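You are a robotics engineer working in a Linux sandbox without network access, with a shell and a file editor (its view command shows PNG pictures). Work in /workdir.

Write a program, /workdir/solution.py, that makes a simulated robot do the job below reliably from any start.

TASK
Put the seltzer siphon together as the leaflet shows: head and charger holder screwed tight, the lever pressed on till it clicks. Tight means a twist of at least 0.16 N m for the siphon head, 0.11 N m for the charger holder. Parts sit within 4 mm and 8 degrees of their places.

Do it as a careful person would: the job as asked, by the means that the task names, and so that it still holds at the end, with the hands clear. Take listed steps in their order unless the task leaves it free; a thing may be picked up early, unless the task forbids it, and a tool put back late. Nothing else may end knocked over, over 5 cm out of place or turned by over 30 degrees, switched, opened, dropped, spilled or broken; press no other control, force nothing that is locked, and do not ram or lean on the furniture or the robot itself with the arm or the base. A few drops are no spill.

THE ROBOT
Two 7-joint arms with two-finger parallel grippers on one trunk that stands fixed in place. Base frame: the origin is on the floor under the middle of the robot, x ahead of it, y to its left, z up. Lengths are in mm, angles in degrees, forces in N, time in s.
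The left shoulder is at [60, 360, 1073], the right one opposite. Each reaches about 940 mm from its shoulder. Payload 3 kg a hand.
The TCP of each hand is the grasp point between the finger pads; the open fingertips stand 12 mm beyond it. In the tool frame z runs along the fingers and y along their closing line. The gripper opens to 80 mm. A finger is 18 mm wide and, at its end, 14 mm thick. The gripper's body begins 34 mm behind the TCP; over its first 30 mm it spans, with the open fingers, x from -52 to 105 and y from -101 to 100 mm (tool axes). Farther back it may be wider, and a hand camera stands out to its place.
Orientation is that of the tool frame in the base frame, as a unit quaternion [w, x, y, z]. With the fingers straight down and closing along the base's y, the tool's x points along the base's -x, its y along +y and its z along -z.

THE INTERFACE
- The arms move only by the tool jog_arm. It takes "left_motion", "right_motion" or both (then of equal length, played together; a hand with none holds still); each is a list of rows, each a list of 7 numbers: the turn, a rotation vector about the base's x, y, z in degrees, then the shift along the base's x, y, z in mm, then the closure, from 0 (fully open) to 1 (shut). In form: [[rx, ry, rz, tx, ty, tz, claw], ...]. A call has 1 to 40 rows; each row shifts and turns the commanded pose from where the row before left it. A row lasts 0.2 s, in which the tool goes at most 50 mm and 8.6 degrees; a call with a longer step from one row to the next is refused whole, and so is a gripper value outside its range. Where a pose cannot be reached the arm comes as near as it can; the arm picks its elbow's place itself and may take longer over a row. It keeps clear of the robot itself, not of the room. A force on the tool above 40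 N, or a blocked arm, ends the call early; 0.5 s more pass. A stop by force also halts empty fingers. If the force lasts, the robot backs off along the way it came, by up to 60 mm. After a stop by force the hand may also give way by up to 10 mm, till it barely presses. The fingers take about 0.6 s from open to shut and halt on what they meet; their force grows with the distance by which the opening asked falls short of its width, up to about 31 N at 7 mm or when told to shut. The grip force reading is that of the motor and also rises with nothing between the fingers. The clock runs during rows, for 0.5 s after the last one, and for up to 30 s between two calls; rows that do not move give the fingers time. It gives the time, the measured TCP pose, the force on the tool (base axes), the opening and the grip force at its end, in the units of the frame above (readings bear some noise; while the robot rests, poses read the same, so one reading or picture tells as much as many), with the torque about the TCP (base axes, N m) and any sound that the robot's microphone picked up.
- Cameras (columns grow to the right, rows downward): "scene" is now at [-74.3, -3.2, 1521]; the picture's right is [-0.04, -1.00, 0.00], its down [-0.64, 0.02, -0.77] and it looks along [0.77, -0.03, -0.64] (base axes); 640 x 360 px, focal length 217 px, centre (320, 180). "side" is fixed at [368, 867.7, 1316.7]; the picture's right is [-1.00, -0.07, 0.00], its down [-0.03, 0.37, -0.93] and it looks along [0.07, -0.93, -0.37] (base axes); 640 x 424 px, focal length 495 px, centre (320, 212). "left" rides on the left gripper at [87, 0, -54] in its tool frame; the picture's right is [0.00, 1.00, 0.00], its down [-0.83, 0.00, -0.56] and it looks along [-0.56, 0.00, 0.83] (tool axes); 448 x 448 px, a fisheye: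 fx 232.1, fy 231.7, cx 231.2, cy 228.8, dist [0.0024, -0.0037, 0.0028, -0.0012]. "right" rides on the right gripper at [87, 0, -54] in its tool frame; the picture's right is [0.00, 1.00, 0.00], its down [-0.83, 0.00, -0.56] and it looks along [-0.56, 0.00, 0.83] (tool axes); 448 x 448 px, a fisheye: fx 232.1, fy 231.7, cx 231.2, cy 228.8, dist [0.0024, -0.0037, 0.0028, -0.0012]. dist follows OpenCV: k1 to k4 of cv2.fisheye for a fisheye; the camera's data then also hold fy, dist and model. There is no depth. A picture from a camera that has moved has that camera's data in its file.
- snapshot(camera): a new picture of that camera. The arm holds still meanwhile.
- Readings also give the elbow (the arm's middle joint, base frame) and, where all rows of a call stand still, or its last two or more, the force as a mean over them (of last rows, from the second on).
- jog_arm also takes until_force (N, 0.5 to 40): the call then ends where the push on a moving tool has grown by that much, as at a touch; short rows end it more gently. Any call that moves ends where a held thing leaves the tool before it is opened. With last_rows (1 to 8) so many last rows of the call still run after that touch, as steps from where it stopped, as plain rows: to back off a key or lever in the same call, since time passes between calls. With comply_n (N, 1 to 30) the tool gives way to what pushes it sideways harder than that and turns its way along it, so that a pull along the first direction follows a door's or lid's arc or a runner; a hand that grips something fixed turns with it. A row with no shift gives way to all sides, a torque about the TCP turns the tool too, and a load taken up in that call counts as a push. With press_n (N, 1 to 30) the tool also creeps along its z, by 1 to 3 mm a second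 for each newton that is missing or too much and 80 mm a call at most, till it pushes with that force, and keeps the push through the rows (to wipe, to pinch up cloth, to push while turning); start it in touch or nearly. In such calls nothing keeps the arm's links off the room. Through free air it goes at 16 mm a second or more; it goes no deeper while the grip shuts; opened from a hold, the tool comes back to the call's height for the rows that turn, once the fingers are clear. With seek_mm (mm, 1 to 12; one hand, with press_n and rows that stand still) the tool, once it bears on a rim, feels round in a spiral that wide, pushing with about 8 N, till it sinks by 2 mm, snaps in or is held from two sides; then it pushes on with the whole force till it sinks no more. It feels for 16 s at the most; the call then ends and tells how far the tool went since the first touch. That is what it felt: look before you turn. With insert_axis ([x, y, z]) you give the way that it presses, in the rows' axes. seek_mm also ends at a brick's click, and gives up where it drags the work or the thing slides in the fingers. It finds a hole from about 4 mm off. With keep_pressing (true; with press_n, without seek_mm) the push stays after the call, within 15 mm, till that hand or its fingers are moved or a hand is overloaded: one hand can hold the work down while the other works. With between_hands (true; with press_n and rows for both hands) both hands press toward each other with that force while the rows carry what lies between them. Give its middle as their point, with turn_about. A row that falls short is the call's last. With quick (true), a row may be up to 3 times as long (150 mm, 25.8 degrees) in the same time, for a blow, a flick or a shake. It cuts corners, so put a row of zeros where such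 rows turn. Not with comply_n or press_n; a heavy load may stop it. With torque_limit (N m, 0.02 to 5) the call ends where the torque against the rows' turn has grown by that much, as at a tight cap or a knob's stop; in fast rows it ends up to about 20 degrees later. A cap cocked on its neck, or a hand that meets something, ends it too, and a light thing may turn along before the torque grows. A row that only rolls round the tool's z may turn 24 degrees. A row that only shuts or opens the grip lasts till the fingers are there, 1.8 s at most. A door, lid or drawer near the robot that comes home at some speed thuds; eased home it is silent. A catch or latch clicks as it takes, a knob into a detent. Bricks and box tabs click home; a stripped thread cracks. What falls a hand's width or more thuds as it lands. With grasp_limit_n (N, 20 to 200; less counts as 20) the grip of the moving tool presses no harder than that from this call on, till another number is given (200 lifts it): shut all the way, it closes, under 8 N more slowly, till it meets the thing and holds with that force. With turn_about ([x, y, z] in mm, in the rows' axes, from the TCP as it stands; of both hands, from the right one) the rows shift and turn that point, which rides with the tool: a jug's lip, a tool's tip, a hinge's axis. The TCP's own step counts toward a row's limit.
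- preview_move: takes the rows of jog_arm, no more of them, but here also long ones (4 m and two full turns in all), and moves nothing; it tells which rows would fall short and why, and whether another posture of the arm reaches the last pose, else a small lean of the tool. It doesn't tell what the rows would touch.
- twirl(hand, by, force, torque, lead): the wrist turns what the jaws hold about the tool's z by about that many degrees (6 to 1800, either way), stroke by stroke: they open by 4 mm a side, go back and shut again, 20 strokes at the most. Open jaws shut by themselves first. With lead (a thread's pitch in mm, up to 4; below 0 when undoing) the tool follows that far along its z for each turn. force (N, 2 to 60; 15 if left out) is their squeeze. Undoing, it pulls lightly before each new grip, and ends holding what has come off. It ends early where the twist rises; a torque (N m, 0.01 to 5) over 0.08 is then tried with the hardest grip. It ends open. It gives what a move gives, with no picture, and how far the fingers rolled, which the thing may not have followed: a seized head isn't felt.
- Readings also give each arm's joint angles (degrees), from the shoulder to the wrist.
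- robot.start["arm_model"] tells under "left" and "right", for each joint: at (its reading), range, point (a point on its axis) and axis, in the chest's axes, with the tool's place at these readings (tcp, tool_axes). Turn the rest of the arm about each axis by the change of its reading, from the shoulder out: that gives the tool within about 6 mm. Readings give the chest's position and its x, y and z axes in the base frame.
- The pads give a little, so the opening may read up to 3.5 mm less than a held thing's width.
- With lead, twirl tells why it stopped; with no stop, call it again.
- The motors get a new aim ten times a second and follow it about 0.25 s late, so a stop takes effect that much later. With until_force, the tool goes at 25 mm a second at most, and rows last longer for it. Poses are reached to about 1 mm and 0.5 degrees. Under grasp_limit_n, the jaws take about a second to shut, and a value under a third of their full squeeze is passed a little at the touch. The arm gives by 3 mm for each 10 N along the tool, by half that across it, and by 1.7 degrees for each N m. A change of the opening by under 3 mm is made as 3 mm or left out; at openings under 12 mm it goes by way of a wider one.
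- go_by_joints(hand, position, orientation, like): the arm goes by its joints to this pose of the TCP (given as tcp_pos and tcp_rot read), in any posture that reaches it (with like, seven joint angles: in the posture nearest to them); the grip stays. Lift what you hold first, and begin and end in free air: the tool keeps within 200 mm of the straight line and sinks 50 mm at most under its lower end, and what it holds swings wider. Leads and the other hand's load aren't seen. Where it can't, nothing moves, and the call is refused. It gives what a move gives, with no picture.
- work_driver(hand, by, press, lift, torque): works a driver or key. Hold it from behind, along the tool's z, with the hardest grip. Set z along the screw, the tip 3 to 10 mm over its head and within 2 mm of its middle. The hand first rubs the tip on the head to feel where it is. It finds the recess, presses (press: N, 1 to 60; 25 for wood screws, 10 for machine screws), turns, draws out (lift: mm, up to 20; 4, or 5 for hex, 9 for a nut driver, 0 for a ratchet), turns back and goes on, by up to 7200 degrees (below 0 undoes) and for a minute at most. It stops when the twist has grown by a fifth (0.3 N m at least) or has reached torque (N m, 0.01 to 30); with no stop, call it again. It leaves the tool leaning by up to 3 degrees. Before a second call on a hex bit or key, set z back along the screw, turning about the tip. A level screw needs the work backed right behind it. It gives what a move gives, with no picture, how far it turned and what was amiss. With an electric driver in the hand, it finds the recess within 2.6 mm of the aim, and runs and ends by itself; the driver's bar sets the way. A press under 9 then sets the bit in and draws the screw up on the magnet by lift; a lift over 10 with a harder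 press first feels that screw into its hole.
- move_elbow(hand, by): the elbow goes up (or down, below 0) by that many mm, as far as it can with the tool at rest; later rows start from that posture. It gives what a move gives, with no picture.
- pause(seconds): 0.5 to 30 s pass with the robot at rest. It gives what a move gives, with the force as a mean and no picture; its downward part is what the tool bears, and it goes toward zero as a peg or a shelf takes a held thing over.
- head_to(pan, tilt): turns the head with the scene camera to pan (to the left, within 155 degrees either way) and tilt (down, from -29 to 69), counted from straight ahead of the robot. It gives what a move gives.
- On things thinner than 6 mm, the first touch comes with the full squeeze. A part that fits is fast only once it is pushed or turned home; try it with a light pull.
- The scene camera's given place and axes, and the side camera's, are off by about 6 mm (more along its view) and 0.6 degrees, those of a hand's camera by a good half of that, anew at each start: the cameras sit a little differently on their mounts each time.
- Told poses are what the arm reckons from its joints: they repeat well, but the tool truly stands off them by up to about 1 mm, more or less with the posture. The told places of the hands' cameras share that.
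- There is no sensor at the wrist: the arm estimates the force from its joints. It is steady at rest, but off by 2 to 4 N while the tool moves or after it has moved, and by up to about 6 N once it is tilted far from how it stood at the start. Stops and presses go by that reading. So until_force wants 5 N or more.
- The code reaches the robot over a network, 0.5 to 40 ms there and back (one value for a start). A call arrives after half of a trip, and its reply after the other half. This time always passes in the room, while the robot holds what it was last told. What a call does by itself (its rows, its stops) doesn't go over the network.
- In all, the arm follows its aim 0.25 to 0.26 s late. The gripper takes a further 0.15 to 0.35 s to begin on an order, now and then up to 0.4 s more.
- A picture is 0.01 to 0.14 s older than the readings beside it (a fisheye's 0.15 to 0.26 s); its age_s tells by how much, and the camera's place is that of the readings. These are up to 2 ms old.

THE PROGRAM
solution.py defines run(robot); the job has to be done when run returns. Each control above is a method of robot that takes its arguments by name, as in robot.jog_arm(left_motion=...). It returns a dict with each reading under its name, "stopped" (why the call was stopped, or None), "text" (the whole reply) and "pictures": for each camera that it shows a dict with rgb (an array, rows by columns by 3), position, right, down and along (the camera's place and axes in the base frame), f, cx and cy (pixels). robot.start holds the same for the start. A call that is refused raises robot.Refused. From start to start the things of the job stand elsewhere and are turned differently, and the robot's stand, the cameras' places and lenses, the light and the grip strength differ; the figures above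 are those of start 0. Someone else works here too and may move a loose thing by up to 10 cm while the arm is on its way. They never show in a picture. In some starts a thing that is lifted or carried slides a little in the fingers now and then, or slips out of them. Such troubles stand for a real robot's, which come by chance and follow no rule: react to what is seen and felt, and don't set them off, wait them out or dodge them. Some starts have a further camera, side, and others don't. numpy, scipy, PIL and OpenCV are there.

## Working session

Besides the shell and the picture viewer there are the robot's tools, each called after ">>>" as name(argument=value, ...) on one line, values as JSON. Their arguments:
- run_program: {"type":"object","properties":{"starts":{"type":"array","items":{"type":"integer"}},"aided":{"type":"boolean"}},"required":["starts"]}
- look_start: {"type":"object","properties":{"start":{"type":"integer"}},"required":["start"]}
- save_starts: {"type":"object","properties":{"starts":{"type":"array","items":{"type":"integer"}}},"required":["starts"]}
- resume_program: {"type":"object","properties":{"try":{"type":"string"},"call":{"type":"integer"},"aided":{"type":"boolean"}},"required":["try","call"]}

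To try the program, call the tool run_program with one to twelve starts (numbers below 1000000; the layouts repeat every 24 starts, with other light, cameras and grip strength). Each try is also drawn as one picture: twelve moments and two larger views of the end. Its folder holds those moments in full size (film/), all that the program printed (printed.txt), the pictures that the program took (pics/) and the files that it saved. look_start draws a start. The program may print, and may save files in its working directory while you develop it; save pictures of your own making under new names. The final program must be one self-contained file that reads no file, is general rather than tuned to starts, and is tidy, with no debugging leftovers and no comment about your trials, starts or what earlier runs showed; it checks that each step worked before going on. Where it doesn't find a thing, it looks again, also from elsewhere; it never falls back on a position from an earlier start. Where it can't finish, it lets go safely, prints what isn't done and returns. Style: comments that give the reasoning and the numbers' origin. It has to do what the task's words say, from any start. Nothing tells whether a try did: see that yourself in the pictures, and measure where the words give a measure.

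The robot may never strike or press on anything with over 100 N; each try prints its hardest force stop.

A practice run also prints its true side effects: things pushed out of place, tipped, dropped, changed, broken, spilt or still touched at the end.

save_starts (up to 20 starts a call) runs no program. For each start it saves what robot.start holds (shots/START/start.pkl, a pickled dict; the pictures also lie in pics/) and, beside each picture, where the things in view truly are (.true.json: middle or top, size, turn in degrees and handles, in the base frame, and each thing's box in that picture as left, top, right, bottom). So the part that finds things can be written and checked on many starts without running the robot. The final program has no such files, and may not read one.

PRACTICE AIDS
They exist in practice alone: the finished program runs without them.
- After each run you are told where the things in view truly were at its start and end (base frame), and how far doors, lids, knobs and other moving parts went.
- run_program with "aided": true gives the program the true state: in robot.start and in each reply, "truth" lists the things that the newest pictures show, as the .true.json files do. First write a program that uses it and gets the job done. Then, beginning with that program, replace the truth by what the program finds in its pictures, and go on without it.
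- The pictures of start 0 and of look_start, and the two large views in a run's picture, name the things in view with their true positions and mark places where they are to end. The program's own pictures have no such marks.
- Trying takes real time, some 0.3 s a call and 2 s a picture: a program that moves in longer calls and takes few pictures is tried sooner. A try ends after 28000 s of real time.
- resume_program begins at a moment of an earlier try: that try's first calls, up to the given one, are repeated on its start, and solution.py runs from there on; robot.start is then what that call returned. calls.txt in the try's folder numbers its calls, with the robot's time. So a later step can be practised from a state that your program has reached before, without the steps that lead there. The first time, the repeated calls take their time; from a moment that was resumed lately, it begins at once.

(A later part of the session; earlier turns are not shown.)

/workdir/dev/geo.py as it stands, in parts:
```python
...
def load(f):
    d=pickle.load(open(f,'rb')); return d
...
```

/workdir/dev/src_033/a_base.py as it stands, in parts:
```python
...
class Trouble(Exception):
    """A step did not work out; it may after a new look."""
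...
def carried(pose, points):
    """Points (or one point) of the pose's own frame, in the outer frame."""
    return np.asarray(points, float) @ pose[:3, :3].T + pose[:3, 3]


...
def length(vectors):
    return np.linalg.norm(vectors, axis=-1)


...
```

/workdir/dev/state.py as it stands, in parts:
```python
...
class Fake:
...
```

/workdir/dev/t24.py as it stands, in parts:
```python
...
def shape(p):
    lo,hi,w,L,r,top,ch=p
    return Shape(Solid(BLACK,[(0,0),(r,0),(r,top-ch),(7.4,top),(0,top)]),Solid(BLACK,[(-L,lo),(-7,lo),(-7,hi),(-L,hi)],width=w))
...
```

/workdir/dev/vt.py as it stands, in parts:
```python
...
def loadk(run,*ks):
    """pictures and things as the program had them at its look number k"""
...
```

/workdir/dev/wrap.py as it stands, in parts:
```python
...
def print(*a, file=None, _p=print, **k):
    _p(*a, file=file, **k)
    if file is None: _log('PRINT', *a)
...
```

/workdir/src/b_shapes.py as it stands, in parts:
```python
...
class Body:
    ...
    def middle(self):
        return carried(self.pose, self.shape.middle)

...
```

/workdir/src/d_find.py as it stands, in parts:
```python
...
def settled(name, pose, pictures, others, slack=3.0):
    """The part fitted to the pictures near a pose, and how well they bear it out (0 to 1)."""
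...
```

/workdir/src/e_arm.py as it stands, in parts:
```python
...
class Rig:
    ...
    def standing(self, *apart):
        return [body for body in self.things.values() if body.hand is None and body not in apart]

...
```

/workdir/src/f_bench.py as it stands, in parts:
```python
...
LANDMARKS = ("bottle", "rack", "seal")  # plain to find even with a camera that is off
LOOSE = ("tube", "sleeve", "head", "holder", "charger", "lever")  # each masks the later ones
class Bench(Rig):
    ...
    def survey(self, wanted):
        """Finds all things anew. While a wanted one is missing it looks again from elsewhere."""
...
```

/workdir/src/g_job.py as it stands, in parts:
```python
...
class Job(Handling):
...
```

```bash
cd /workdir; sed -n 380,700p src/g_job.py
```

```text
                room = (cdist(points[:, :2], balls[:, :2]) - balls[:, 3]).min(1) - radius
                least = np.minimum(least, pick.cost + crowding(room) + 2 * (not grip.final))
        return least

    def make_room(self, name, staying=0.0):
        """Moves the bottle, if need be, to where both hands can work on it and round it."""
        bottle = self.things[name]
        points, costs = self.spots(name, 100)
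        costs += sum(self.blocking(part, points) for part in SEATS
                     if self.things.get(part) in self.standing(*self.siphon))
        costs[0] += staying
        costs[1:] += 3 + length(points[1:] - points[0]) / 200
        chosen = np.argsort(costs)[:12]
        places = np.array([shift(*points[n] - points[0]) @ bottle.pose for n in chosen])
        screwed = "holder" if "holder" in self.built else "head"
        costs = costs[chosen] + [self.hold_for(screwed, place).cost / 2 for place in places]
        if chosen[costs.argmin()] != 0:
            grips = GRIPS[name][:2 if len(self.built) == 1 else 1]  # the neck is free only at first
            turns = 1 if screwed == "holder" else 8  # the holder stands off the bottle's axis
            places = np.concatenate([all_round(place, 360 // turns) for place in places])
            plan = self.plan(name, bottle.pose, grips, places, 15, extra=np.repeat(costs, turns))
            if plan.cost == np.inf:
                raise Trouble("the bottle can't be brought to a free place")
            self.lift(name, plan)
            self.set_down(name, plan)
            self.confirm(name, plan.hand)
            self.park(plan.hand)

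    def seat(self, name, pose=None):
        """The part's place on the siphon. All but the lever keep the turn that they come with."""
        place = self.things[SEATS[name].base].pose @ shift(*SEATS[name].point)
        if name == "lever" or pose is None:
            return place
        return shift(*place[:3, 3]) @ turn(z=heading(pose[:3, 0]))

    def fetch(self, name):
        """Gets the part into a hand and over its seat. Returns that hand."""
        body, lift = self.things[name], SEATS[name].stops[0] + 20
        seats = all_round(self.seat(name), 360 if name == "lever" else 20)
        for moves_left in (2, 1, 0):
            plan = (self.placing(self.holding(name), seats, lift, self.siphon) if body.hand else
                    self.plan(name, body.pose, FINAL_GRIPS[name], seats, lift, self.siphon))
            if body.hand or plan.cost < 12 or not moves_left:
                break
            detour = self.detour(name, seats, lift)
            if detour.cost + 3 >= plan.cost:
                break
            self.lift(name, detour)
            self.set_down(name, detour)
            self.park(detour.hand)
        if plan.cost == np.inf:
            if body.hand:
                self.put_aside(name)
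            raise Trouble(f"no hand can put the {name} on")
        if not body.hand:
            self.lift(name, plan)
        self.carry(name, shift(z=lift) @ plan.place)
        return plan.hand

    def height(self, name):
        """How far the part is above its seat."""
        body = self.things[name]
        pose = self.pose(body.hand) @ body.pose if body.hand else body.pose
        return pose[2, 3] - self.seat(name)[2, 3]

    def line_up(self, name, hand, within, aside=(0, 0)):
        """Looks and corrects till the part hangs straight over its seat."""
        body = self.things[name]
        for looks in range(5):
            self.check_hold(hand)
            self.sight(hand, body)
            pose = self.pose(hand) @ body.pose
            goal = shift(*aside, self.height(name)) @ self.seat(name, pose)
            if self.slide(hand, goal @ inverse(body.pose), 5, 2):
                break
            if length(goal[:3, 3] - pose[:3, 3]) < within + 0.3 * looks:
                return
        raise Trouble(f"the {name} can't be lined up")

    def insert(self, name, hand):
        """Lines the part up and lowers it to its seat."""
        seat = SEATS[name]
        for stop in seat.stops:
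            self.line_up(name, hand, 5)
            if self.rise(hand, stop - self.height(name), 4, until_force=8, rest=2):
                raise Trouble(f"the {name} met something above its seat")
        for aside in PECKS:
            self.line_up(name, hand, 1, aside)
            self.sink(hand, self.height(name) - max(-GIVE * seat.push - 3, seat.lowest), seat.push)
            if self.is_down(name, hand):
                return
            self.rise(hand, seat.stops[-1] - self.height(name), 8, rest=2)
        raise Trouble(f"the {name} doesn't go down to its seat")

    def is_down(self, name, hand):
        """Whether the part in the hand has got far enough to be let go."""
        body = self.things[name]
        if name != "lever" or self.clicked:
            return self.height(name) < SEATS[name].let_go
        # The pads have slipped: the catch is stiffer than their hold, or the pin has been missed.
        self.sight(hand, body)
        off = (self.pose(hand) @ body.pose - self.seat(name))[:3, 3]
        return length(off[:2]) < 2 and off[2] < 7.5  # the pin stands 9.5 mm high

    def bring(self, name):
        """Takes the part to its seat and lets go of it. Returns the hand, which is above it."""
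        hand, body, stop = self.fetch(name), self.things[name], SEATS[name].stops[0]
        self.watch(OTHER[hand], self.seat(name)[:3, 3] + stop * UP, self.height(name))
        above, self.heard = self.pose(hand), ""
        try:
            self.insert(name, hand)
        finally:
            self.retreats[hand] = shift(z=(above - self.pose(hand))[2, 3])
        self.retreats[hand] = shift(*-50 * self.pose(hand)[:3, 2])
        self.let_go(hand)
        body.pose = shift(z=SEATS[name].rest) @ self.seat(name, body.pose)
        return hand

    def press_lever(self, hand):
        """Presses on the hub with the shut fingertips, harder than the pads could hold it."""
        lever, aim = self.things["lever"], [self.things["lever"], *self.siphon]
        tools = all_round(tool_pose(carried(lever.pose, lever.shape.top + (15 + 12) * UP)))
        costs = self.rate(hand, tools, 0, aim) + length(turn_between(self.pose(hand), tools)) / 90
        self.closure[hand] = 1.0
        self.travel(hand, tools[costs.argmin()], aim, rest=2)
        self.retreats[hand] = shift(z=45)
        self.sink(hand, 15 + GIVE * 33 + 3, 33)
        self.draw_back(hand)
        self.grip(hand, 80)

    def sits(self, name, pictures, height=0.0):
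        """Whether the pictures show the part on its seat, at this height."""
        body, others, point = self.things[name], self.standing(), SHAPES[name].top
        search(pictures, lambda _: [body], Play([body], [2, 2, 4, 0, 0, 0]), others)
        fit(pictures, [body], [Play([body], [2, 2, 2, 1, 1, 3], shift(*carried(body.pose, point)))],
            others, (3, 2))
        due = shift(z=height) @ self.seat(name, body.pose)
        off = carried(body.pose, point) - carried(due, point)
        if agreement(pictures, body, others) < STILL_THERE:
            if name not in self.built:
                del self.things[name]
            raise Trouble(f"the {name} isn't to be seen on the siphon")
        if length(off) > 3.8 or length(turn_between(due, body.pose)) > 7:
            return False
        # A fit holds a part more exactly than a picture tells. Only the seal lies loose.
        body.pose = shift(*off[:2]) @ due if name == "seal" else due
        return True

    def view(self, name):
        """Pictures of the part's seat from two sides."""
        for hand in HANDS:
            self.watch(hand, carried(self.seat(name), SHAPES[name].top))
        return self.sight("left")

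    def put(self, name):
        body, rest, hand = self.things[name], SEATS[name].rest, "left"
        # After a trouble the part may be there already. A lever that has clicked has to stay,
        # since a pull on it would lift the siphon.
        if not (self.on_siphon(name) and (self.sits(name, self.view(name), rest) or self.clicked)):
            self.park_both()
            hand = self.bring(name)
        if name == "lever" and not self.clicked:
            self.press_lever(hand)
        if not self.sits(name, self.sight(hand), rest):
            raise Trouble(f"the {name} doesn't sit in its place")
        if name == "lever" and not self.clicked:
            raise Trouble("the lever didn't click")
        self.built.append(name)
        for hidden in {"head": ("sleeve", "seal", "tube"), "holder": ("charger",)}.get(name, ()):
            del self.things[hidden]

    @property
    def clicked(self):
        return "snap" in self.heard or "click" in self.heard

    def screw(self, name):
        """One hand holds the bottle and the other turns the part, stroke by stroke."""
        bottle = self.things["bottle"]
        if self.hold_for(name, bottle.pose).cost == np.inf:
            self.make_room("bottle", staying=np.inf)
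        hold = self.hold_for(name, bottle.pose)
        if hold.cost == np.inf:
            raise Trouble("the bottle can't be held where it stands")
        self.close_on("bottle", hold.hand, HOLD, hold.grasp)
        if not any(self.stroke(name, OTHER[hold.hand]) for _ in range(7)):
            raise Trouble(f"the {name} doesn't get tight")
        self.park(OTHER[hold.hand])
        self.let_go(hold.hand)

    def twist(self, hand):
        """The twist between the two hands, counted against clockwise turning."""
        return (self.now[hand + "_moment"][2] - self.now[OTHER[hand] + "_moment"][2]) / 2

    def roll(self, name, hand, by, step, **options):
        """Turns the gripped part clockwise, by step a row. Returns why it stopped."""
        before, body = self.pose(hand), self.things[name]
        stopped = self.slide(hand, before @ turn(z=by), swing=step, **options)
        done = -turn_between(before, self.pose(hand))[2]
        self.turned[name] += done
        lead = min(done / THREAD * SEATS[name].rest, self.height(name))
        body.pose = body.pose @ turn(z=-done) @ shift(z=-lead)
        return stopped

    def stroke(self, name, hand):
        """Grips the part, turns it by 190 degrees at most and lets go. Tells whether it's tight."""
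        grip, pose = SCREW_GRIPS[name], self.things[name].pose
        self.close_on(name, hand, grip, inverse(pose) @ stroke_poses(name, hand, pose)[0])
        idle = borne = self.twist(hand)
        for _ in range(2):
            # The stop comes 0.25 s late, so the end of the thread is met slowly.
            step = 6 if self.turned[name] + 95 < THREAD - 45 else 2.4
            if self.roll(name, hand, 95, step, press_n=4, torque_limit=0.42):
                for _ in range(6):  # a stop takes the load off, and may be the reading's noise
                    self.roll(name, hand, 1.5, 1, rest=2)
                    borne = self.twist(hand)
                    if borne - idle > TIGHT + 0.1:
                        break
                break
        if borne == idle:
            self.rise(hand, 2)  # takes the push off, or the hand would drop as it opens
        self.grip(hand, grip.opening)
        # The reading's error depends on the posture, so the twist is what goes on letting go.
        tight = min(borne - idle, borne - self.twist(hand)) > TIGHT
        self.draw_back(hand)
        return tight

    def check(self, name):
        """Looks the siphon over from two sides: nothing may stand proud or askew."""
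        pictures = self.view(name)
        for part in self.built[1:]:
            if part in self.things and not self.sits(part, pictures):
                raise Trouble(f"the {part} doesn't sit in its place")

    def free_hands(self, name):
        """Draws both hands back, the upper one first. One that carries a part keeps it."""
        for hand in sorted(HANDS, key=lambda each: -self.pose(each)[2, 3]):
            load = [each for each in ("bottle", name) if self.things.get(each) in self.held(hand)]
            if self.has_hold(hand):
                self.draw_back(hand)
                if "bottle" in load:
                    self.put_aside("bottle")
            else:
                self.retreats[hand] = (shift(*approach(self.grips[hand], self.pose(hand)))
                                       if load and self.retreats[hand] is None
                                       else self.retreats[hand])
                self.let_go(hand)
                if "bottle" in load:
                    self.rest_on_bench("bottle")
                elif load:
                    del self.things[name]
        self.park_both()

    def recover(self, name):
        """Gets the hands clear and looks at the bench anew."""
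        self.free_hands(name)
        missing = self.survey([name] if self.calibrated else LANDMARKS + LOOSE)
        if "bottle" in missing:
            raise Trouble("the bottle is nowhere to be seen")
        if name in missing:
            # From above, a part that has fallen into its seat is hard to tell.
            self.things[name] = Body(SHAPES[name], shift(z=SEATS[name].rest) @ self.seat(name))
        elif name != "bottle" and not self.on_siphon(name):
            self.make_room("bottle", staying=-6)

    def attempt(self, step, name):
        """Tries a step up to five times, with a new look after each trouble."""
        for tries in range(5):
            try:
                if tries or name not in self.things:
                    self.recover(name)
                self.park_both()
                step(self, name)
                return True
            except (Trouble, self.robot.Refused) as trouble:
                print(f"{name}: {trouble}")
        return False

    def leave(self, name):
        """Lays down what a hand still has and takes both hands away."""
        try:
            self.free_hands(name)
            if name in self.things and self.things[name].hand:
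                self.put_aside(name)
                self.park_both()
        except (Trouble, self.robot.Refused) as trouble:
            print(f"The hands aren't clear: {trouble}")


STEPS = {
    "stand the body in the clear": (Job.make_room, "bottle"),
    "put the sleeve in": (Job.put, "sleeve"),
    "lay the seal on": (Job.put, "seal"),
    "push the riser tube in": (Job.put, "tube"),
    "set the head on": (Job.put, "head"),
    "screw the head tight": (Job.screw, "head"),
    "press the lever on": (Job.put, "lever"),
    "put the charger in": (Job.put, "charger"),
    "set the holder on": (Job.put, "holder"),
    "screw the holder tight": (Job.screw, "holder"),
    "see that all sits in its place": (Job.check, "lever"),
}


def run(robot):
    job, to_do = Job(robot), list(STEPS)
    while to_do and job.attempt(*STEPS[to_do[0]]):
        to_do.pop(0)
    job.leave(STEPS[to_do[0]][1] if to_do else "bottle")
    print("Not done: " + "; ".join(to_do) if to_do else "The siphon is put together.")
```

```bash
cd /workdir/dev; ls; nproc; cat par.sh t25.py t22.py t12.py wrap.py build.py
```

```text
build.py
drop1.py
e1.py
e10.py
e11.py
e12.py
e13.py
e14.py
e15.py
e16.py
e17.py
e18.py
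e2.py
e3.py
e4.py
e5.py
e6.py
e7.py
e8.py
e9.py
ed.py
geo.py
k.py
k2.py
k3.py
kin.py
layouts.png
lib0.py
mont.py
par.sh
plot_layouts.py
replay.py
resume.py
src_026
src_029
src_033
state.py
sum.py
t1.py
t10.py
t11.py
t12.py
t13.py
t14.py
t15.py
t16.py
t17.py
t18.py
t2.py
t20.py
t21.py
t22.py
t23.py
t24.py
t25.py
t3.py
t4.py
t5.py
t6.py
t7.py
t8.py
t9.py
t_null.py
truth.py
v.png
v2.png
vt.py
wrap.py
2
#!/bin/bash
cd /workdir/dev; export OMP_NUM_THREADS=1 OPENBLAS_NUM_THREADS=1
python3 $1 0 ${@:2} > /tmp/a.txt 2>&1 & python3 $1 1 ${@:2} > /tmp/b.txt 2>&1; wait; cat /tmp/a.txt /tmp/b.txt
# finder on the practice drops: all other parts found first (in the order of the survey)
from t22 import *
C={'head': (19, 14, 32.3), 'lever': (-21.5, 0, 8.5)}
runs=[d.split('/')[-1] for d in sorted(glob.glob('/workdir/runs/033_*'))]+['034_start110','034_start111']
for run in runs[int(sys.argv[1])::2]:
    pics,B,T,d=last_survey(run); S=loadk(run,9)[2]['strangers'].astype(float); S=S[S[:,2]<760]
    K={k:B[k] for k in ('bottle','rack','peg')}; out=[]
    for name in ('seal','head','holder','charger','lever','sleeve','tube'):
        t=time.time(); b=find(name,SET_UP.get(name,[])+RESTS[name],pics,[v for k,v in K.items() if (name,k)!=('seal','peg')],S); tr=T.get(name)
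        true='%s/%s'%(int(tr['centre'][2]),tr['tilt']) if tr else 'none'
        if b is None: out.append('%s MISS(%s)'%(name[:3],true)); continue
        sc=settled(name,b.pose,pics,list(K.values()))[1]; K[name]=b
        e=length(carried(b.pose,C.get(name,(0,0,b.shape.middle[2])))-tr['centre']) if tr else 999
        ok=e<4 and (abs(lean(b.pose)-tr['tilt'])<8 or name=='seal')
        out.append('%s %s%.2f(%s)'%(name[:3],'' if ok else 'BAD e%.0f l%.0f '%(e,lean(b.pose)),sc,true)+(' %ds'%(time.time()-t) if time.time()-t>6 else ''))
    pickle.dump({k:b.pose for k,b in K.items()},open('/tmp/found_%s.pkl'%run,'wb'))
    print(run[9:],*out,flush=True)
# crops of dropped parts, from the nearest survey pictures
from vt import *
import re
def last_survey(run):
    L=open('/workdir/runs/%s/log.txt'%run).read()
    m=re.findall(r'LAST (\d+)',L); n=int(m[0]) if m else int(re.findall(r'survey k(\d+)',L)[-1])-8
    pics=[];T={}
    for k in range(n+1,n+9):
        p,B,d=loadk(run,k); pics+=p; T.update(d['truth'])
    return pics,B,T,d
if __name__=='__main__':
  ims=[]
  for run,name in [('033_start11','head'),('033_start3','head'),('033_start6','head'),('034_start110','head'),('034_start111','head'),('033_start6','lever'),('033_start10','sleeve'),('033_start3','sleeve'),('033_start9','tube'),('033_start2','tube')]:
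    pics,B,T,d=last_survey(run); c=np.array(T[name]['centre']); print(run,{k:v for k,v in T[name].items() if k!='box'})
    pics=[P for P in pics if P.shows(c[None],P.grippers)[0]]; pics.sort(key=lambda P:length(P.camera[:3,3]-c))
    for P in pics[0:3:2]:
        ims.append(draw(P,[B['bottle']],size=240,centre=P.project(c),half=70 if name=='tube' else 40,dots=False,text=run[2:].replace('_start','s')+name))
  grid(ims,5)
# offline planning with the true poses
from t11 import *
def fakejob(n):
    J=Job(Fake(n)); J.things=true_bodies(truth(n)); J.now=dict(J.now)
    for h in HANDS:
        J.now[h+'_tcp_pos']=J.arms[h].home[:3,3]; J.now[h+'_tcp_rot']=[0,0,1,0]; J.now[h+'_joint angles']=J.arms[h].home_joints
    J.edge=min(b.pose[0,3] for b in J.things.values())-60 if n else 590
    J.edge=float(np.clip(J.edge,525,590))
    pts=[np.array(t['centre'])+[30*np.cos(a),30*np.sin(a),z] for t in truth(n) if 'coupe' in t['name'] for a in np.arange(0,6.3,.5) for z in(-40,0,44)]
    J.strangers=np.reshape(pts,(-1,3)); return J
def say(p,pose): 
    if p.cost==np.inf: return 'INF'
    t=pose@p.grasp; return '%s%.0f/%d'%(p.hand[0],p.cost,round(np.degrees(np.arccos(min(1,-t[2,2])))))
if __name__=='__main__':
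  for n in range(24)[int(sys.argv[1])::2]:
    J=fakejob(n); t=time.time(); out=[]
    def lift(name,plan): out.append('[%s %s->%s]'%(name,say(plan,J.things[name].pose),plan.place[:2,3].round()))
    def down(name,plan): J.things[name].pose=plan.place
    J.lift=lift; J.set_down=down; J.confirm=J.park=J.park_both=lambda *a:None
    try:
        J.make_room('bottle')
        for name in SEATS:
            body,l=J.things[name],SEATS[name].stops[0]+20; seats=all_round(J.seat(name),360 if name=='lever' else 20)
            p=J.plan(name,body.pose,GRIPS[name][:1],seats,l,J.siphon)
            d=J.detour(name,seats,l) if p.cost>12 else p
            if d.cost+3<p.cost: out.append(say(p,body.pose)); lift(name,d); down(name,d); p=J.plan(name,body.pose,GRIPS[name][:1],seats,l,J.siphon)
            out.append(name[:3]+' '+say(p,body.pose)); body.pose=seats[0] if p.place is None else p.place; J.built.append(name)
            if name in('head','holder'): out.append('hold'+str([p.hand[0]+'%.0f'%p.cost for p in [J.hold_for(name,J.things['bottle'].pose)]]))
    except Trouble as e: out.append(str(e))
    print(n,'%ds'%(time.time()-t),*out,flush=True)


# ======================= development logging (not part of the final program)
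import pickle, sys, time, traceback
np.set_printoptions(precision=1, suppress=True, linewidth=200)
_NAMES = {'siphon body': 'bottle', 'neck sleeve': 'sleeve', 'red seal': 'seal', 'riser tube': 'tube', 'siphon head': 'head', 'siphon lever': 'lever', 'soda charger': 'charger', 'charger holder': 'holder'}
_S = {'n': 0, 'truth': {}, 'job': None, 'calls': 0, 'scores': [], 'log': None}
def _log(*a):
    if _S['log'] is None: _S['log'] = open('log.txt', 'w')
    j = _S['job']
    print('c%d t%.0f' % (_S['calls'], j.now['time'] if j else 0), *a, file=_S['log'], flush=True)
class _Robot:
    def __init__(s, r): s.r = r; s.start = r.start; s.Refused = r.Refused
    def __getattr__(s, k):
        def call(**kw):
            if _S['calls'] > 900: raise RuntimeError('dev cap')
            r = getattr(s.r, k)(**kw); _S['calls'] += 1
            if 'time' in r: print(_S['calls'], k, *['%s %s' % (n, r[n]) for n in r if n[:4] in ('left', 'righ', 'time', 'hear')], file=_S.setdefault('reads', open('reads.txt', 'a')), flush=True)
            t = r.get('truth') or []
            if k == 'snapshot':
                for x in (t.get('things', []) if isinstance(t, dict) else t):
                    if x['name'] in _NAMES: _S['truth'][_NAMES[x['name']]] = x
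            if r.get('stopped') or r.get('heard') or 'short' in r.get('text', ''):
                h = 'left' if 'left_motion' in kw else 'right'
                _log('   !', h[0], str(r.get('stopped'))[:110], r.get('heard') or '', 'F', r.get(h + '_contact_force'), [l[:150] for l in r['text'].split('\n') if 'short' in l] or '')
            return r
        return call
def _err(job, name):
    t = _S['truth'].get(name); b = job.things.get(name)
    if b is None: return name + ' unknown'
    pose = job.pose(b.hand) @ b.pose if b.hand else b.pose
    if not t: return '%s@%s' % (name, pose[:3, 3])
    c = {'head': (19, 14, 32.3), 'lever': (-21.5, 0, 8.5)}.get(name, (0, 0, b.shape.middle[2]))
    s = '%s err%s' % (name, carried(pose, c) - t['centre'])
    if name in ('head', 'lever'): s += ' dyaw %.1f' % wrapped(heading(pose[:3, 0]) - t['yaw'])
    if t['tilt'] or lean(pose) > .7: s += ' lean %.1f/%s' % (lean(pose), t['tilt'])
    return s
def _patch(cls, k, after):
    f = getattr(cls, k)
    def g(self, *a, **kw):
        _S['job'] = self; _S['scores'] = []; r = None
        try:
            r = f(self, *a, **kw); return r
        finally:
            try: after(self, r, *a, **kw)
            except Exception as e: _log('LOGERR', k, repr(e)[:80])
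    setattr(cls, k, g)
_agreement = agreement; _LENIENT = False
def agreement(*a, **k):
    v = _agreement(*a, **k); _S['scores'].append(round(float(v), 2))
    if _LENIENT and a[0] and {sys._getframe(1).f_code.co_name, sys._getframe(2).f_code.co_name} & {'confirm', 'sight', 'inspect'}:
        t = _S['truth'].get(next(k for k in SHAPES if SHAPES[k] is a[1].shape))
        if t and length(carried(a[0][0].pose_of(a[1]), a[1].shape.middle) - t['centre']) < 7: return 1.0
    return v
_look0 = Rig.look
def _look(self, *hands):
    _S['truth'] = {}
    P = _look0(self, *hands); _S['n'] += 1
    pickle.dump({'pics': [(p.hand, p.data) for p in P], 'tools': {h: b.pose for h, b in P[0].tools.items()}, 'open': {h: self.opening(h) for h in HANDS},
                 'mounts': {h: m.pose for h, m in self.mounts.items()}, 'things': {k: (b.pose, b.hand) for k, b in self.things.items()}, 'built': list(self.built),
                 'truth': dict(_S['truth']), 'by': sys._getframe(1).f_code.co_name, 'strangers': self.strangers.astype(np.int16), 'edge': self.edge, 'greys': dict(self.greys), 'told': self.told_mounts, 'turned': dict(self.turned), 'now': {k: v for k, v in self.now.items() if k not in ('pictures', 'truth')}}, open('k%03d.pkl' % _S['n'], 'wb'))
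    return P
Rig.look = _look
def _name(job, body): return next(k for k, b in job.things.items() if b is body)
def _six(T): return np.r_[T[:3, 3], turn_between(np.eye(4), T)]
_patch(Bench, 'survey', lambda s, r, *a: _log('survey k%d missing' % _S['n'], r, 'edge', s.edge, 'strangers', len(s.strangers), '; '.join(_err(s, k) for k in s.things)))
_patch(Bench, 'confirm', lambda s, r, n, h, *a, **k: _log(' confirm k%d' % _S['n'], h[0], _err(s, n), _S['scores']))
_patch(Bench, 'sight', lambda s, r, h, b=None: _log(' sight k%d' % _S['n'], _err(s, 'head' if 'head' in s.built else 'bottle'), '|', (_err(s, _name(s, b)) + ' slid %s' % _six(_S['grasp'] @ b.pose) if 'grasp' in _S else '') if b else '', _S['scores']))
_fit = fit
def fit(pictures, bodies, *a, **k):
    _fit(pictures, bodies, *a, **k)
    if bodies: _S['fitted'] = bodies[0].pose
_patch(Job, 'sits', lambda s, r, n, *a: _log(' inspect', _err(s, n), r, 'off', carried(_S['fitted'], SHAPES[n].top) - carried(s.seat(n), SHAPES[n].top), 'turn %.1f' % length(turn_between(_S['fitted'], s.seat(n, _S['fitted']))), _S['scores']))
def _took(s, r, n, p):
    _S['grasp'] = p.grasp; _log('take', n, p.hand, 'cost %.1f' % p.cost, 'at', spots_of(s.pose(p.hand), p.hand)[0], 'op', s.opening(p.hand), s.now[p.hand + '_grip_force'])
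_patch(Handling, 'take', _took)
_patch(Handling, 'sink', lambda s, r, h, *a, **k: _log(' sank', [round(s.height(k), 1) for k in SEATS if k in s.things and s.things[k].hand == h and SEATS[k].base in s.built], 'at', spots_of(s.pose(h), h)[0], 'op', s.opening(h)))
_patch(Job, 'stroke', lambda s, r, n, h, *a: _log(' stroke', n, 'turned %.0f' % s.turned[n], 'tight', r, 'z %.1f' % s.pose(h)[2, 3], _S.pop('tw', '')))
_patch(Job, 'twist', lambda s, r, h: _S.setdefault('tw', []).append(round(r, 2)))
_run = run
def print(*a, file=None, _p=print, **k):
    _p(*a, file=file, **k)
    if file is None: _log('PRINT', *a)
def run(robot):
    t = time.time()
    try: _run(_Robot(robot))
    except Exception: print('CRASH', traceback.format_exc()[-150:]); _log(traceback.format_exc())
    _log('final', {k: (t['centre'], t['yaw'], t['tilt']) for k, t in _S['truth'].items()})
    _log('end; real %.0f cpu %.0f' % (time.time() - t, time.process_time()))
import glob,sys
def source(dev=None):
    s=''.join(open(f).read() for f in sorted(glob.glob('/workdir/src/*.py')))
    return s.rstrip()+'\n'+(open(dev).read() if dev else '')
if __name__=='__main__':
    open('/workdir/solution.py','w').write(source(sys.argv[1] if len(sys.argv)>1 else None))
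```

```bash
cd /workdir/dev; cat vt.py state.py resume.py sum.py ed.py k2.py t11.py drop1.py; ls /workdir/runs | awk -F_ '{print $1}' | uniq -c | tail -12; grep -l "survey" t*.py
```

```text
# test helpers: load the sources, stored pictures and truth
import sys,glob,pickle,time; sys.path.insert(0,'/workdir/dev')
for _f in sorted(glob.glob('/workdir/src/*.py')): exec(compile(open(_f).read(),_f,'exec'))
from geo import hcat,vcat
from truth import truth
np.set_printoptions(precision=2,suppress=True,linewidth=170)
def rpose(r,h):
    q=r[h+'_tcp_rot']; T=shift(*r[h+'_tcp_pos']); T[:3,:3]=Rotation.from_quat([*q[1:],q[0]]).as_matrix(); return T
def cpose(p):
    T=shift(*p['position']); T[:3,:3]=Rotation.from_matrix(np.c_[p['right'],p['down'],p['along']]).as_matrix(); return T
def loadpics(files):
    told={};mounts={};out=[]
    for f in files:
        d=pickle.load(open(f,'rb')); r=d['read']; p=d['pic']
        if p.get('model')!='fisheye': continue
        C=cpose(p); h=min(HANDS,key=lambda h:length(carried(rpose(r,h),[87,0,-54])-C[:3,3]))
        if h not in told: told[h]=inverse(rpose(r,h))@C; mounts[h]=Body(None,told[h].copy(),h)
        tools={k:Body(None,rpose(r,k)) for k in HANDS}; tools[h].pose=C@inverse(told[h])
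        P=Picture(p,h,mounts[h],tools,{k:r[k+'_opening'] or -1.8 for k in HANDS},np.array([90,85,82.])); P.truth=d['truth']; P.file=f; out.append(P)
    return out,mounts,told
NAMES={'siphon body':'bottle','neck sleeve':'sleeve','red seal':'seal','riser tube':'tube','siphon head':'head','siphon lever':'lever','soda charger':'charger','charger holder':'holder'}
def true_bodies(things):
    B={}
    if isinstance(things,dict): things=things['things']
    for t in things:
        k=NAMES.get(t['name'])
        if not k: continue
        T=shift(*t['centre'])@turn(z=t['yaw'])
        if t['tilt']>45: T=T@turn(y=90)
        T=T@shift(z=-t['size'][2]/2)
        if k=='head': T=T@shift(-19,-14)
        if k=='lever': T=T@shift(21.5)
        if t['tilt']<2: T[2,3]=t['foot_top_z'][0]
        B[k]=Body(SHAPES[k],T)
    if 'tube' in B and B['tube'].pose[2,3]<740 and 'sleeve' in B and B['sleeve'].pose[2,3]<760:
        p=B['tube'].pose[:3,3]; B['rack']=Body(SHAPES['rack'],shift(p[0],p[1],TABLE)@turn(z=heading(B['tube'].pose[:3,0])))
    if 'seal' in B and B['seal'].pose[2,3]<760: B['peg']=Body(SHAPES['peg'],shift(*B['seal'].pose[:2,3],TABLE))
    return B
def draw(P,bodies,others=(),size=300,pad=1.25,centre=None,half=None,gam=.65,dots=True,text=''):
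    O=[Outline(P,b,[*bodies,*others]) for b in bodies]
    px=np.vstack([o.pixels for o in O])
    if centre is None:
        if not len(px): return np.zeros((size,size,3),np.uint8)
        centre=(px.min(0)+px.max(0))/2; half=max(12,(px.max(0)-px.min(0)).max()/2*pad)
    S=size/(2*half); M=np.array([[-S,0,size/2+S*centre[0]],[0,-S,size/2+S*centre[1]]])
    im=cv2.warpAffine(np.ascontiguousarray(P.data['rgb'][:,:,::-1]),M,(size,size),flags=cv2.INTER_CUBIC)
    im=(255*(im/255.)**gam).astype(np.uint8)
    if dots:
        for o in O:
            for u,b in zip(o.pixels@M[:,:2].T+M[:,2],o.border):
                cv2.circle(im,tuple(np.round(u*16).astype(int)),10,(0,255,0) if b else (255,0,255),-1,cv2.LINE_AA,4)
    cv2.putText(im,text,(2,12),0,.42,(0,255,255))
    return im
def grid(ims,cols,out='/workdir/dev/v.png'):
    cv2.imwrite(out,vcat([hcat(ims[i:i+cols]) for i in range(0,len(ims),cols)]))
def six(T): return np.r_[T[:3,3],turn_between(np.eye(4),T)]
def loadk(run,*ks):
    """pictures and things as the program had them at its look number k"""
    d0=sorted(glob.glob('/workdir/runs/'+run+'*'),key=len)[0]; pics=[]; mounts=None
    for k in ks[::-1]:
        d=pickle.load(open(f'{d0}/k{k:03d}.pkl','rb'))
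        if mounts is None: mounts={h:Body(None,m,h) for h,m in d['mounts'].items()}; last=d
        tools={h:Body(None,T) for h,T in d['tools'].items()}
        pics=[Picture(p,h,mounts[h],tools,d['open'],d.get('greys',{}).get(h,np.array([90,85,82.]))) for h,p in d['pics']]+pics
    return pics,{k:Body(SHAPES[k],T,h) for k,(T,h) in last['things'].items()},last
MOUNT = camera_pose({"position": (87, 0, -54), "right": (0, 1, 0), "down": (-0.83, 0, -0.56), "along": (-0.56, 0, 0.83)})
# a Job in the state of a run at call c with things from look k (no robot)
from vt import *
import re,ast
def reading(run,c):
    d=sorted(glob.glob('/workdir/runs/'+run+'*'),key=len)[0]; last=None
    for l in open(d+'/reads.txt'):
        if int(l.split()[0])<=c: last=l
    r={}
    for h in HANDS:
        for k in ('tcp_pos','tcp_rot','joint angles','moment'): r[h+'_'+k]=ast.literal_eval(re.findall(h+'_'+k+r' (\[[^\]]*\])',last)[0])
        r[h+'_opening']=float(re.findall(h+r'_opening ([-\d.]+)',last)[0])
    return r
class Fake:
    class Refused(Exception): pass
    def __init__(s): s.start=pickle.load(open('/workdir/shots/0/start.pkl','rb'))
def state(run,k,c):
    run=run.replace('s','_start'); J=Job(Fake()); J.pics,J.things,d=loadk(run,k)
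    J.now=reading(run,c); J.built=d['built']; J.edge=d['edge']; J.strangers=d['strangers'].astype(float); J.d=d
    J.closure={h:1-J.opening(h)/80 for h in HANDS}; J.look=lambda *h: J.pics
    for P in J.pics: J.mounts[P.hand]=P.mount
    return J
# resume.py 030s15 k [extra.py]: builds a solution.py that takes up the job with the knowledge of look k
import sys,subprocess,base64,zlib
from vt import *
_,B,d=loadk(sys.argv[1].replace('s','_start'),int(sys.argv[2])); st=pickle.load(open('/workdir/shots/0/start.pkl','rb'))
def plain(x):
    if isinstance(x,dict): return {k:plain(v) for k,v in x.items()}
    if isinstance(x,(list,tuple)): return [plain(v) for v in x]
    return x.tolist() if hasattr(x,'tolist') else x
S=plain({k:d.get(k) for k in ('mounts','things','built','strangers','edge','greys','told','turned')}); S['told']=S['told'] or {h:MOUNT.tolist() for h in HANDS}
S['start']=plain({k:st[k] for k in ('arm_model','chest position','chest axes')})
code='''
import base64, zlib
_R = pickle.loads(zlib.decompress(base64.b64decode(%r)))
_init = Job.__init__
def _resumed(self, robot):
    r = dict(robot.pause(seconds=0.5)); r.update(_R['start']); r['pictures'] = {h: robot.snapshot(camera=h)['pictures'][h] for h in HANDS}; robot.start = r
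    _init(self, robot); _S['job'] = self
    for h in HANDS: self.mounts[h].pose = np.array(_R['mounts'][h]); self.told_mounts[h] = np.array(_R['told'][h]); self.greys[h] = np.array(_R['greys'][h]); self.closure[h] = 1 - self.opening(h) / 80
    self.things = {k: Body(SHAPES[k], np.array(T), h) for k, (T, h) in _R['things'].items()}
    self.built, self.edge, self.strangers, self.calibrated = _R['built'], _R['edge'], np.array(_R['strangers'], float), True
    self.turned = _R['turned'] or self.turned; self.stand = self.things['bottle'].middle
    for k, (step, n) in list(STEPS.items())[:-1]:
        if n in self.built and (step is not Job.screw or n != self.built[-1] or self.turned[n] > 700): del STEPS[k]
Job.__init__ = _resumed
'''%base64.b64encode(zlib.compress(pickle.dumps(S))).decode()
open('/tmp/res.py','w').write(open('/workdir/dev/wrap.py').read()+code+''.join(open(a).read() for a in sys.argv[3:]))
subprocess.run(['python3','/workdir/dev/build.py','/tmp/res.py'],cwd='/workdir'); print(d['built'],d['by'])
# compact digest of runs: sum.py 029 [starts]
import sys,glob,re,numpy as np
for d in sorted(glob.glob('/workdir/runs/%s_start*'%sys.argv[1]),key=lambda s:int(s.split('start')[1])):
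    if sys.argv[2:] and d.split('start')[1] not in sys.argv[2:]: continue
    L=open(d+'/log.txt').read().split('\n'); out=[]; cur=''
    for l in L:
        w=l.split()
        if len(w)<3: continue
        sc=re.findall(r'\[([\d., ]+)\]$',l); sc=[float(x) for x in sc[0].split(',')] if sc and w[2] in('confirm','sight','inspect') else []
        if w[2]=='take': cur=w[3]; out.append('|'+cur[:3]+':'+w[4][0])
        if w[2]=='PRINT' and 'together' not in l: out.append('<%s %s>'%(w[0],' '.join(w[4:])))
        if w[2]=='survey' and '[]' not in l[:50]: out.append('MISSING'+l.split('missing')[1].split('edge')[0])
        if w[2]=='confirm' and sc and sc[0]<.55: out.append('conf(%s %s %.2f)'%(w[3],w[5][:6],sc[0]))
        if w[2]=='sight' and sc and sc[0]<.6: out.append('bot(%s %.2f)'%(w[3],sc[0]))
        if w[2]=='sight' and sc[1:] and max(sc[1:])<.55: out.append('held(%s %.2f)'%(w[3],max(sc[1:])))
        if 'slid' in l:
            v=np.array(re.findall(r'slid \[([^\]]*)\]',l)[0].split(),float)
            if abs(v).max()>3.5 and not any(o.startswith('slid') for o in out[-2:]): out.append('slid(%s %s)'%(w[3],' '.join('%.0f'%x for x in v)))
        if w[2]=='sank':
            h=re.findall(r'sank \[(?:np.float64\()?([-\d.]+)',l); out.append('v'+(h[0] if h and float(h[0])>-50 else ''))
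        if w[2]=='inspect':
            v=np.array(re.findall(r'off \[([^\]]*)\]',l)[0].split(),float); t=float(re.findall(r'turn ([\d.]+)',l)[0])
            if 'False' in l or np.hypot(*v[:2])>2.2 or v[2]<-2 or t>3.5 or sc[0]<.55: out.append('insp(%s %s t%.0f %.2f)'%(w[3][:3],v,t,sc[0]))
        if w[2]=='stroke' and (',' in l and l.count(',')>1 or 'True' in l): out.append('%s%s'%(w[5],l[l.rindex('['):].replace(' ','')))
        if w[2]=='!' and 'as much as was asked' not in l and 'torque grew' not in l and 'snap' not in l: out.append('!%s(%s)'%(w[0],' '.join(w[3:])[:170]))
        if w[2]=='end;': out.append(' '.join([w[1]]+w[3:]))
    print(d.split('_')[-1],*out)
# tiny editing helpers: with F('src/x.py') as f: f.rep(a,b); f.between(a,b,new)
class F:
    def __init__(s,p): s.p='/workdir/'+p; s.s=open(s.p).read()
    def __enter__(s): return s
    def __exit__(s,t,*a):
        if t is None: open(s.p,'w').write(s.s)
    def rep(s,a,b):
        assert s.s.count(a)==1,(s.s.count(a),a)
        s.s=s.s.replace(a,b)
    def between(s,a,b,new):
        i=s.s.index(a); j=s.s.index(b,i+1) if b else len(s.s); s.s=s.s[:i]+new+s.s[j:]
# k2.py run:k:name[,name|all|raw] ...   like k.py but over several runs
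from vt import *
ims=[]
for a in sys.argv[1:]:
    run,k,names=a.split(':'); pics,B,d=loadk(run.replace('s','_start'),int(k))
    for P in pics:
        bs=[B[n] for n in names.split(',') if n in B]
        kw=dict(centre=np.array([228,228]),half=228) if 'all' in names else {}
        ims.append(draw(P,bs or list(B.values()),B.values(),size=300,pad=1.5,text=a+' '+P.hand[0]+' '+str([round(float(agreement([P],b,B.values())),2) for b in bs]),**kw))
        if 'raw' in names: ims.append(draw(P,bs or list(B.values()),B.values(),size=300,pad=1.5,dots=False,**kw))
grid(ims,4)
from vt import *
class Fake:
    def __init__(s,n): s.start=pickle.load(open(f'/workdir/shots/{n}/start.pkl','rb'))
if __name__=='__main__':
    R=Rig(Fake(12)); R.things=true_bodies(truth(12))
    for h in HANDS: print(R.arms[h].home_joints,R.arms[h].limits.tolist())
    b=R.things['bottle']
    for h in HANDS:
      for tilt in (60,75):
        yaws=np.arange(0,130,15)*-SIDE[h]
        T=np.array([tool_pose(b.pose[:3,3]+[0,0,96],y,tilt)@shift(z=-6) for y in yaws])
        t=time.time(); j,st=R.arms[h].reach(T); print(h,tilt,st,R.rate(h,T,80,[b]),round(time.time()-t,2)); print(j[[2,4,6]].round())
def _run(robot):
    job=Job(robot); _S['job']=job; job.recover('bottle'); rng=np.random.default_rng(int(abs(robot.start['left_tcp_pos'][0]*10)))
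    for name in SEATS:
        try:
            job.park_both(); body=job.things[name]
            seats=all_round(job.things['bottle'].pose@shift(z=182 if name in('sleeve','seal','tube') else 225))
            plan=job.plan(name,body.pose,GRIPS[name][:1],seats,20,job.siphon)
            if plan.cost==np.inf: continue
            job.lift(name,plan); h=plan.hand; got=[]; jog=job.jog; job.jog=lambda hand,way,*a,**k: got.append(way) or 'x'
            try: job.travel(h,shift(z=20)@plan.place@plan.grasp)
            except Trouble: pass
            del job.jog
            step=rng.choice([40,15]); way=way_through(spots_of([job.pose(h),*got[0]],h),step+1); f=rng.choice([.1,.45,.8]); n=max(int(len(way)*f),1)
            poses=np.array([job.pose(h),*way[:n+2]]); rows=np.c_[turn_between(poses[:-1],poses[1:]),np.diff(poses[:,:3,3],axis=0),np.ones(len(poses)-1)]
            job.closure[h]=rows[n-1:,6]=max(1-(job.opening(h)+30)/80,0)
            at=poses[n]@body.pose
            for i in range(0,len(rows),40): job.now=robot.jog_arm(**{h+'_motion':rows[i:i+40].tolist()})
            del job.things[name]; job.now=robot.pause(seconds=6); job.rise(h,40); job.park(h)
            _log('DROP',name,'v',step*5,'at',carried(at,body.shape.middle)[:2].round().tolist(),'h %.0f'%(carried(at,body.shape.points)[:,2].min()-TABLE),'edge',job.edge)
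        except Exception as e:
            _log('ERR',name,repr(e)[:100])
            for h in HANDS: job.let_go(h)
    job.things={k:job.things[k] for k in('bottle','rack','peg')}; _log('LAST',_S['n']); job.tour((0,0))
     12 023
      1 024
      1 025
      2 026
      1 027
      1 028
      8 029
     12 030
      1 031
      1 032
     12 033
     12 034
t20.py
t22.py
t25.py
```

```bash
cd /workdir/dev; cat > t26.py <<'EOF'
# regression of the first survey on stored pictures
from state import *
C={'head': (19, 14, 32.3), 'lever': (-21.5, 0, 8.5)}
def first_survey(run):
    J=Job(Fake()); pics,_,d=loadk(run,*range(1,9)); T={}
    for k in range(1,9): T.update(pickle.load(open('/workdir/runs/%s/k%03d.pkl'%(run,k),'rb'))['truth'])
    for P in pics: J.mounts[P.hand]=P.mount
    n=[0]
    def tour(aside):
        n[0]+=1
        if n[0]>1: raise Trouble('again')
        return [pics[:3],pics[3:4],pics[4:7],pics[7:]]
    J.tour=tour
    try: J.survey(LANDMARKS+LOOSE)
    except Trouble: pass
    return J,pics,T
if __name__=='__main__':
  runs=[d.split('/')[-1] for r in sys.argv[2:] for d in sorted(glob.glob('/workdir/runs/%s*'%r))]
  for run in runs[int(sys.argv[1])::2]:
    t=time.time(); J,pics,T=first_survey(run); out=['%ds'%(time.time()-t)]
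    for name in LANDMARKS+LOOSE:
        b=J.things.get(name)
        if b is None: out.append(name+' MISS'); continue
        sc=settled(name,b.pose,pics,J.standing(b,*([J.things.get('peg')] if name=='seal' else [])))[1]
        e=length((carried(b.pose,C.get(name,(0,0,b.shape.middle[2])))-T[name]['centre'])[:2]) if name in T else 0
        out.append('%s %.2f'%(name[:3],sc)+(' E%.1f'%e if e>2.5 else ''))
    pickle.dump({'things':{k:b.pose for k,b in J.things.items()},'strangers':J.strangers,'edge':J.edge,'mounts':{h:m.pose for h,m in J.mounts.items()}},open('/tmp/first_%s.pkl'%run,'wb'))
    print(run,*out,'edge',J.edge,len(J.strangers),flush=True)
EOF
time ./par.sh t26.py 029 030 033 034
```

```text
029_start0 11s bot 0.87 rac 0.93 sea 0.95 tub 0.82 sle 0.92 hea 0.76 hol 0.97 cha 0.91 lev 0.93 edge 586.0 21225
029_start3 11s bot 0.93 rac 0.91 sea 0.91 tub 0.73 E2.5 sle 0.95 E2.6 hea 0.74 hol 0.96 cha 0.82 lev 0.90 edge 538.0 20939
029_start5 11s bot 0.84 rac 0.97 sea 0.95 tub 0.80 sle 0.92 hea 0.72 hol 0.95 cha 0.74 lev 0.91 edge 534.0 16465
029_start7 11s bot 0.86 rac 0.96 sea 0.93 tub 0.81 sle 0.96 hea 0.72 hol 0.97 E2.8 cha 0.86 lev 0.94 edge 538.0 19894
030_start10 15s bot 0.89 rac 0.95 sea 0.96 tub 0.78 E2.9 sle 0.87 hea 0.72 E2.8 hol 1.00 cha 0.86 lev 0.94 edge 586.0 20083
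030_start13 15s bot 0.88 rac 0.86 sea 0.92 tub 0.75 sle 0.92 hea 0.73 hol 0.98 cha 0.90 lev 0.91 edge 538.0 20698
030_start15 15s bot 0.91 rac 0.91 sea 0.95 tub 0.85 sle 0.92 hea 0.73 hol 0.98 cha 0.78 lev 0.95 edge 538.0 16613
030_start17 7s bot 0.84 rac 0.91 sea 0.93 tub 0.85 sle 0.92 hea 0.82 E3.3 hol 0.98 cha 0.88 lev 0.91 edge 538.0 22163
030_start19 12s bot 0.86 rac 0.94 sea 0.96 tub 0.78 sle 0.94 hea 0.70 hol 0.99 cha 0.79 lev 0.86 edge 538.0 16021
030_start21 14s bot 0.88 rac 0.84 sea 0.94 tub 0.76 sle 0.94 hea 0.71 hol 0.97 cha 0.79 lev 0.95 edge 538.0 14354
033_start10 15s bot 0.89 rac 0.95 sea 0.96 tub 0.77 E3.0 sle 0.90 E2.6 hea 0.75 E2.5 hol 1.00 cha 0.84 lev 0.93 edge 586.0 20104
033_start12 16s bot 0.84 rac 0.90 sea 0.95 tub 0.82 sle 0.90 hea 0.67 hol 0.97 cha 0.87 lev 0.89 edge 538.0 16359
033_start17 8s bot 0.82 rac 0.86 sea 0.94 tub 0.85 sle 0.93 hea 0.80 E3.2 hol 0.98 cha 0.86 lev 0.90 edge 538.0 22335
033_start2 10s bot 0.85 rac 0.94 sea 0.95 tub 0.68 sle 0.93 hea 0.65 hol 0.98 cha 0.81 lev 0.92 edge 538.0 18204
033_start3 15s bot 0.90 rac 0.91 sea 0.93 tub 0.74 E2.5 sle 0.90 hea 0.72 hol 0.98 cha 0.88 lev 0.91 edge 538.0 20841
033_start6 11s bot 0.81 rac 0.93 sea 0.95 tub 0.75 sle 0.93 hea 0.76 hol 0.98 cha 0.88 lev 0.95 edge 538.0 18981
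034_start105 14s bot 0.88 rac 0.93 sea 0.96 E2.7 tub 0.79 sle 0.92 hea 0.71 hol 0.98 cha 0.85 lev 0.90 edge 538.0 18230
034_start107 15s bot 0.89 rac 0.94 sea 0.92 tub 0.79 sle 0.94 hea 0.72 hol 0.99 cha 0.90 lev 0.95 edge 538.0 22270
034_start110 11s bot 0.89 rac 0.97 sea 0.95 tub 0.77 sle 0.92 hea 0.73 hol 0.93 cha 0.89 lev 0.89 edge 538.0 20470
034_start112 15s bot 0.86 rac 0.97 sea 0.95 tub 0.71 sle 0.94 hea 0.73 hol 0.98 cha 0.85 lev 0.94 edge 538.0 16528
034_start114 11s bot 0.92 rac 0.93 sea 0.95 tub 0.78 sle 0.94 hea 0.66 hol 0.97 cha 0.87 lev 0.85 edge 538.0 16631
034_start116 15s bot 0.88 rac 0.98 sea 0.94 tub 0.77 sle 0.95 hea 0.69 hol 0.99 cha 0.81 lev 0.93 edge 538.0 18474
029_start2 16s bot 0.84 rac 0.92 sea 0.95 tub 0.70 sle 0.92 hea 0.66 hol 0.97 cha 0.81 lev 0.92 edge 538.0 18366
029_start4 11s bot 0.90 rac 0.95 sea 0.96 E3.0 tub 0.75 E2.5 sle 0.88 E3.1 hea 0.73 hol 0.96 cha 0.87 lev 0.93 edge 538.0 24470
029_start6 11s bot 0.81 rac 0.93 sea 0.96 tub 0.74 sle 0.95 hea 0.76 hol 0.97 cha 0.86 lev 0.95 edge 538.0 18932
029_start8 11s bot 0.91 rac 0.98 sea 0.95 tub 0.82 sle 0.96 hea 0.67 hol 0.90 cha 0.93 lev 0.88 edge 538.0 19374
030_start11 12s bot 0.88 rac 0.92 sea 0.92 tub 0.78 sle 0.94 hea 0.74 hol 0.99 cha 0.89 lev 0.95 edge 538.0 20949
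030_start14 10s bot 0.87 rac 0.96 sea 0.95 tub 0.87 sle 0.95 hea 0.73 hol 0.89 cha 0.79 lev 0.88 edge 538.0 14696
030_start16 11s bot 0.87 rac 0.98 sea 0.94 tub 0.74 sle 0.90 hea 0.70 hol 0.95 cha 0.92 lev 0.94 edge 538.0 18289
030_start18 15s bot 0.87 rac 0.93 sea 0.95 tub 0.72 sle 0.97 hea 0.71 hol 0.96 cha 0.76 lev 0.89 edge 538.0 16582
030_start20 14s bot 0.89 rac 0.95 sea 0.94 tub 0.77 sle 0.93 hea 0.66 hol 0.98 cha 0.82 lev 0.93 edge 538.0 19527
030_start9 10s bot 0.87 rac 0.92 sea 0.96 tub 0.86 sle 0.92 hea 0.64 hol 0.97 cha 0.84 lev 0.87 edge 538.0 18693
033_start11 12s bot 0.87 rac 0.92 sea 0.92 tub 0.79 sle 0.94 hea 0.74 hol 0.99 cha 0.89 lev 0.95 edge 538.0 21080
033_start16 11s bot 0.88 rac 0.98 sea 0.94 tub 0.76 sle 0.93 hea 0.68 hol 0.93 cha 0.90 lev 0.94 edge 538.0 18112
033_start18 16s bot 0.89 rac 0.93 sea 0.96 tub 0.71 sle 0.95 hea 0.70 hol 0.96 cha 0.78 lev 0.86 edge 538.0 17011
033_start20 14s bot 0.88 rac 0.95 sea 0.94 tub 0.80 sle 0.93 hea 0.64 hol 0.97 cha 0.80 lev 0.94 edge 538.0 19530
033_start4 11s bot 0.90 rac 0.95 sea 0.96 E2.8 tub 0.77 sle 0.93 E2.5 hea 0.72 hol 0.96 cha 0.85 lev 0.93 edge 538.0 24419
033_start9 11s bot 0.88 rac 0.95 sea 0.95 tub 0.87 sle 0.94 hea 0.62 hol 0.97 cha 0.85 lev 0.88 edge 538.0 18612
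034_start106 11s bot 0.86 rac 0.93 sea 0.95 tub 0.85 sle 0.92 hea 0.67 hol 0.99 cha 0.81 lev 0.92 edge 586.0 19036
034_start109 15s bot 0.87 rac 0.84 sea 0.91 tub 0.75 sle 0.93 hea 0.72 hol 0.98 cha 0.83 lev 0.90 edge 538.0 19306
034_start111 15s bot 0.88 rac 0.93 sea 0.95 tub 0.83 sle 0.90 E2.6 hea 0.75 hol 0.97 cha 0.79 lev 0.96 edge 534.0 17468
034_start113 11s bot 0.84 rac 0.86 sea 0.93 tub 0.85 sle 0.92 hea 0.81 E2.5 hol 0.97 cha 0.92 lev 0.91 edge 538.0 20805
034_start115 15s bot 0.84 rac 0.93 sea 0.93 tub 0.77 sle 0.95 hea 0.68 hol 0.99 cha 0.78 lev 0.85 edge 534.0 16606
034_start117 15s bot 0.90 rac 0.87 sea 0.95 E2.6 tub 0.78 E2.8 sle 0.91 hea 0.73 hol 0.99 cha 0.83 lev 0.95 edge 538.0 16402
real	5m9.087s
user	10m6.973s
sys	0m2.474s
```

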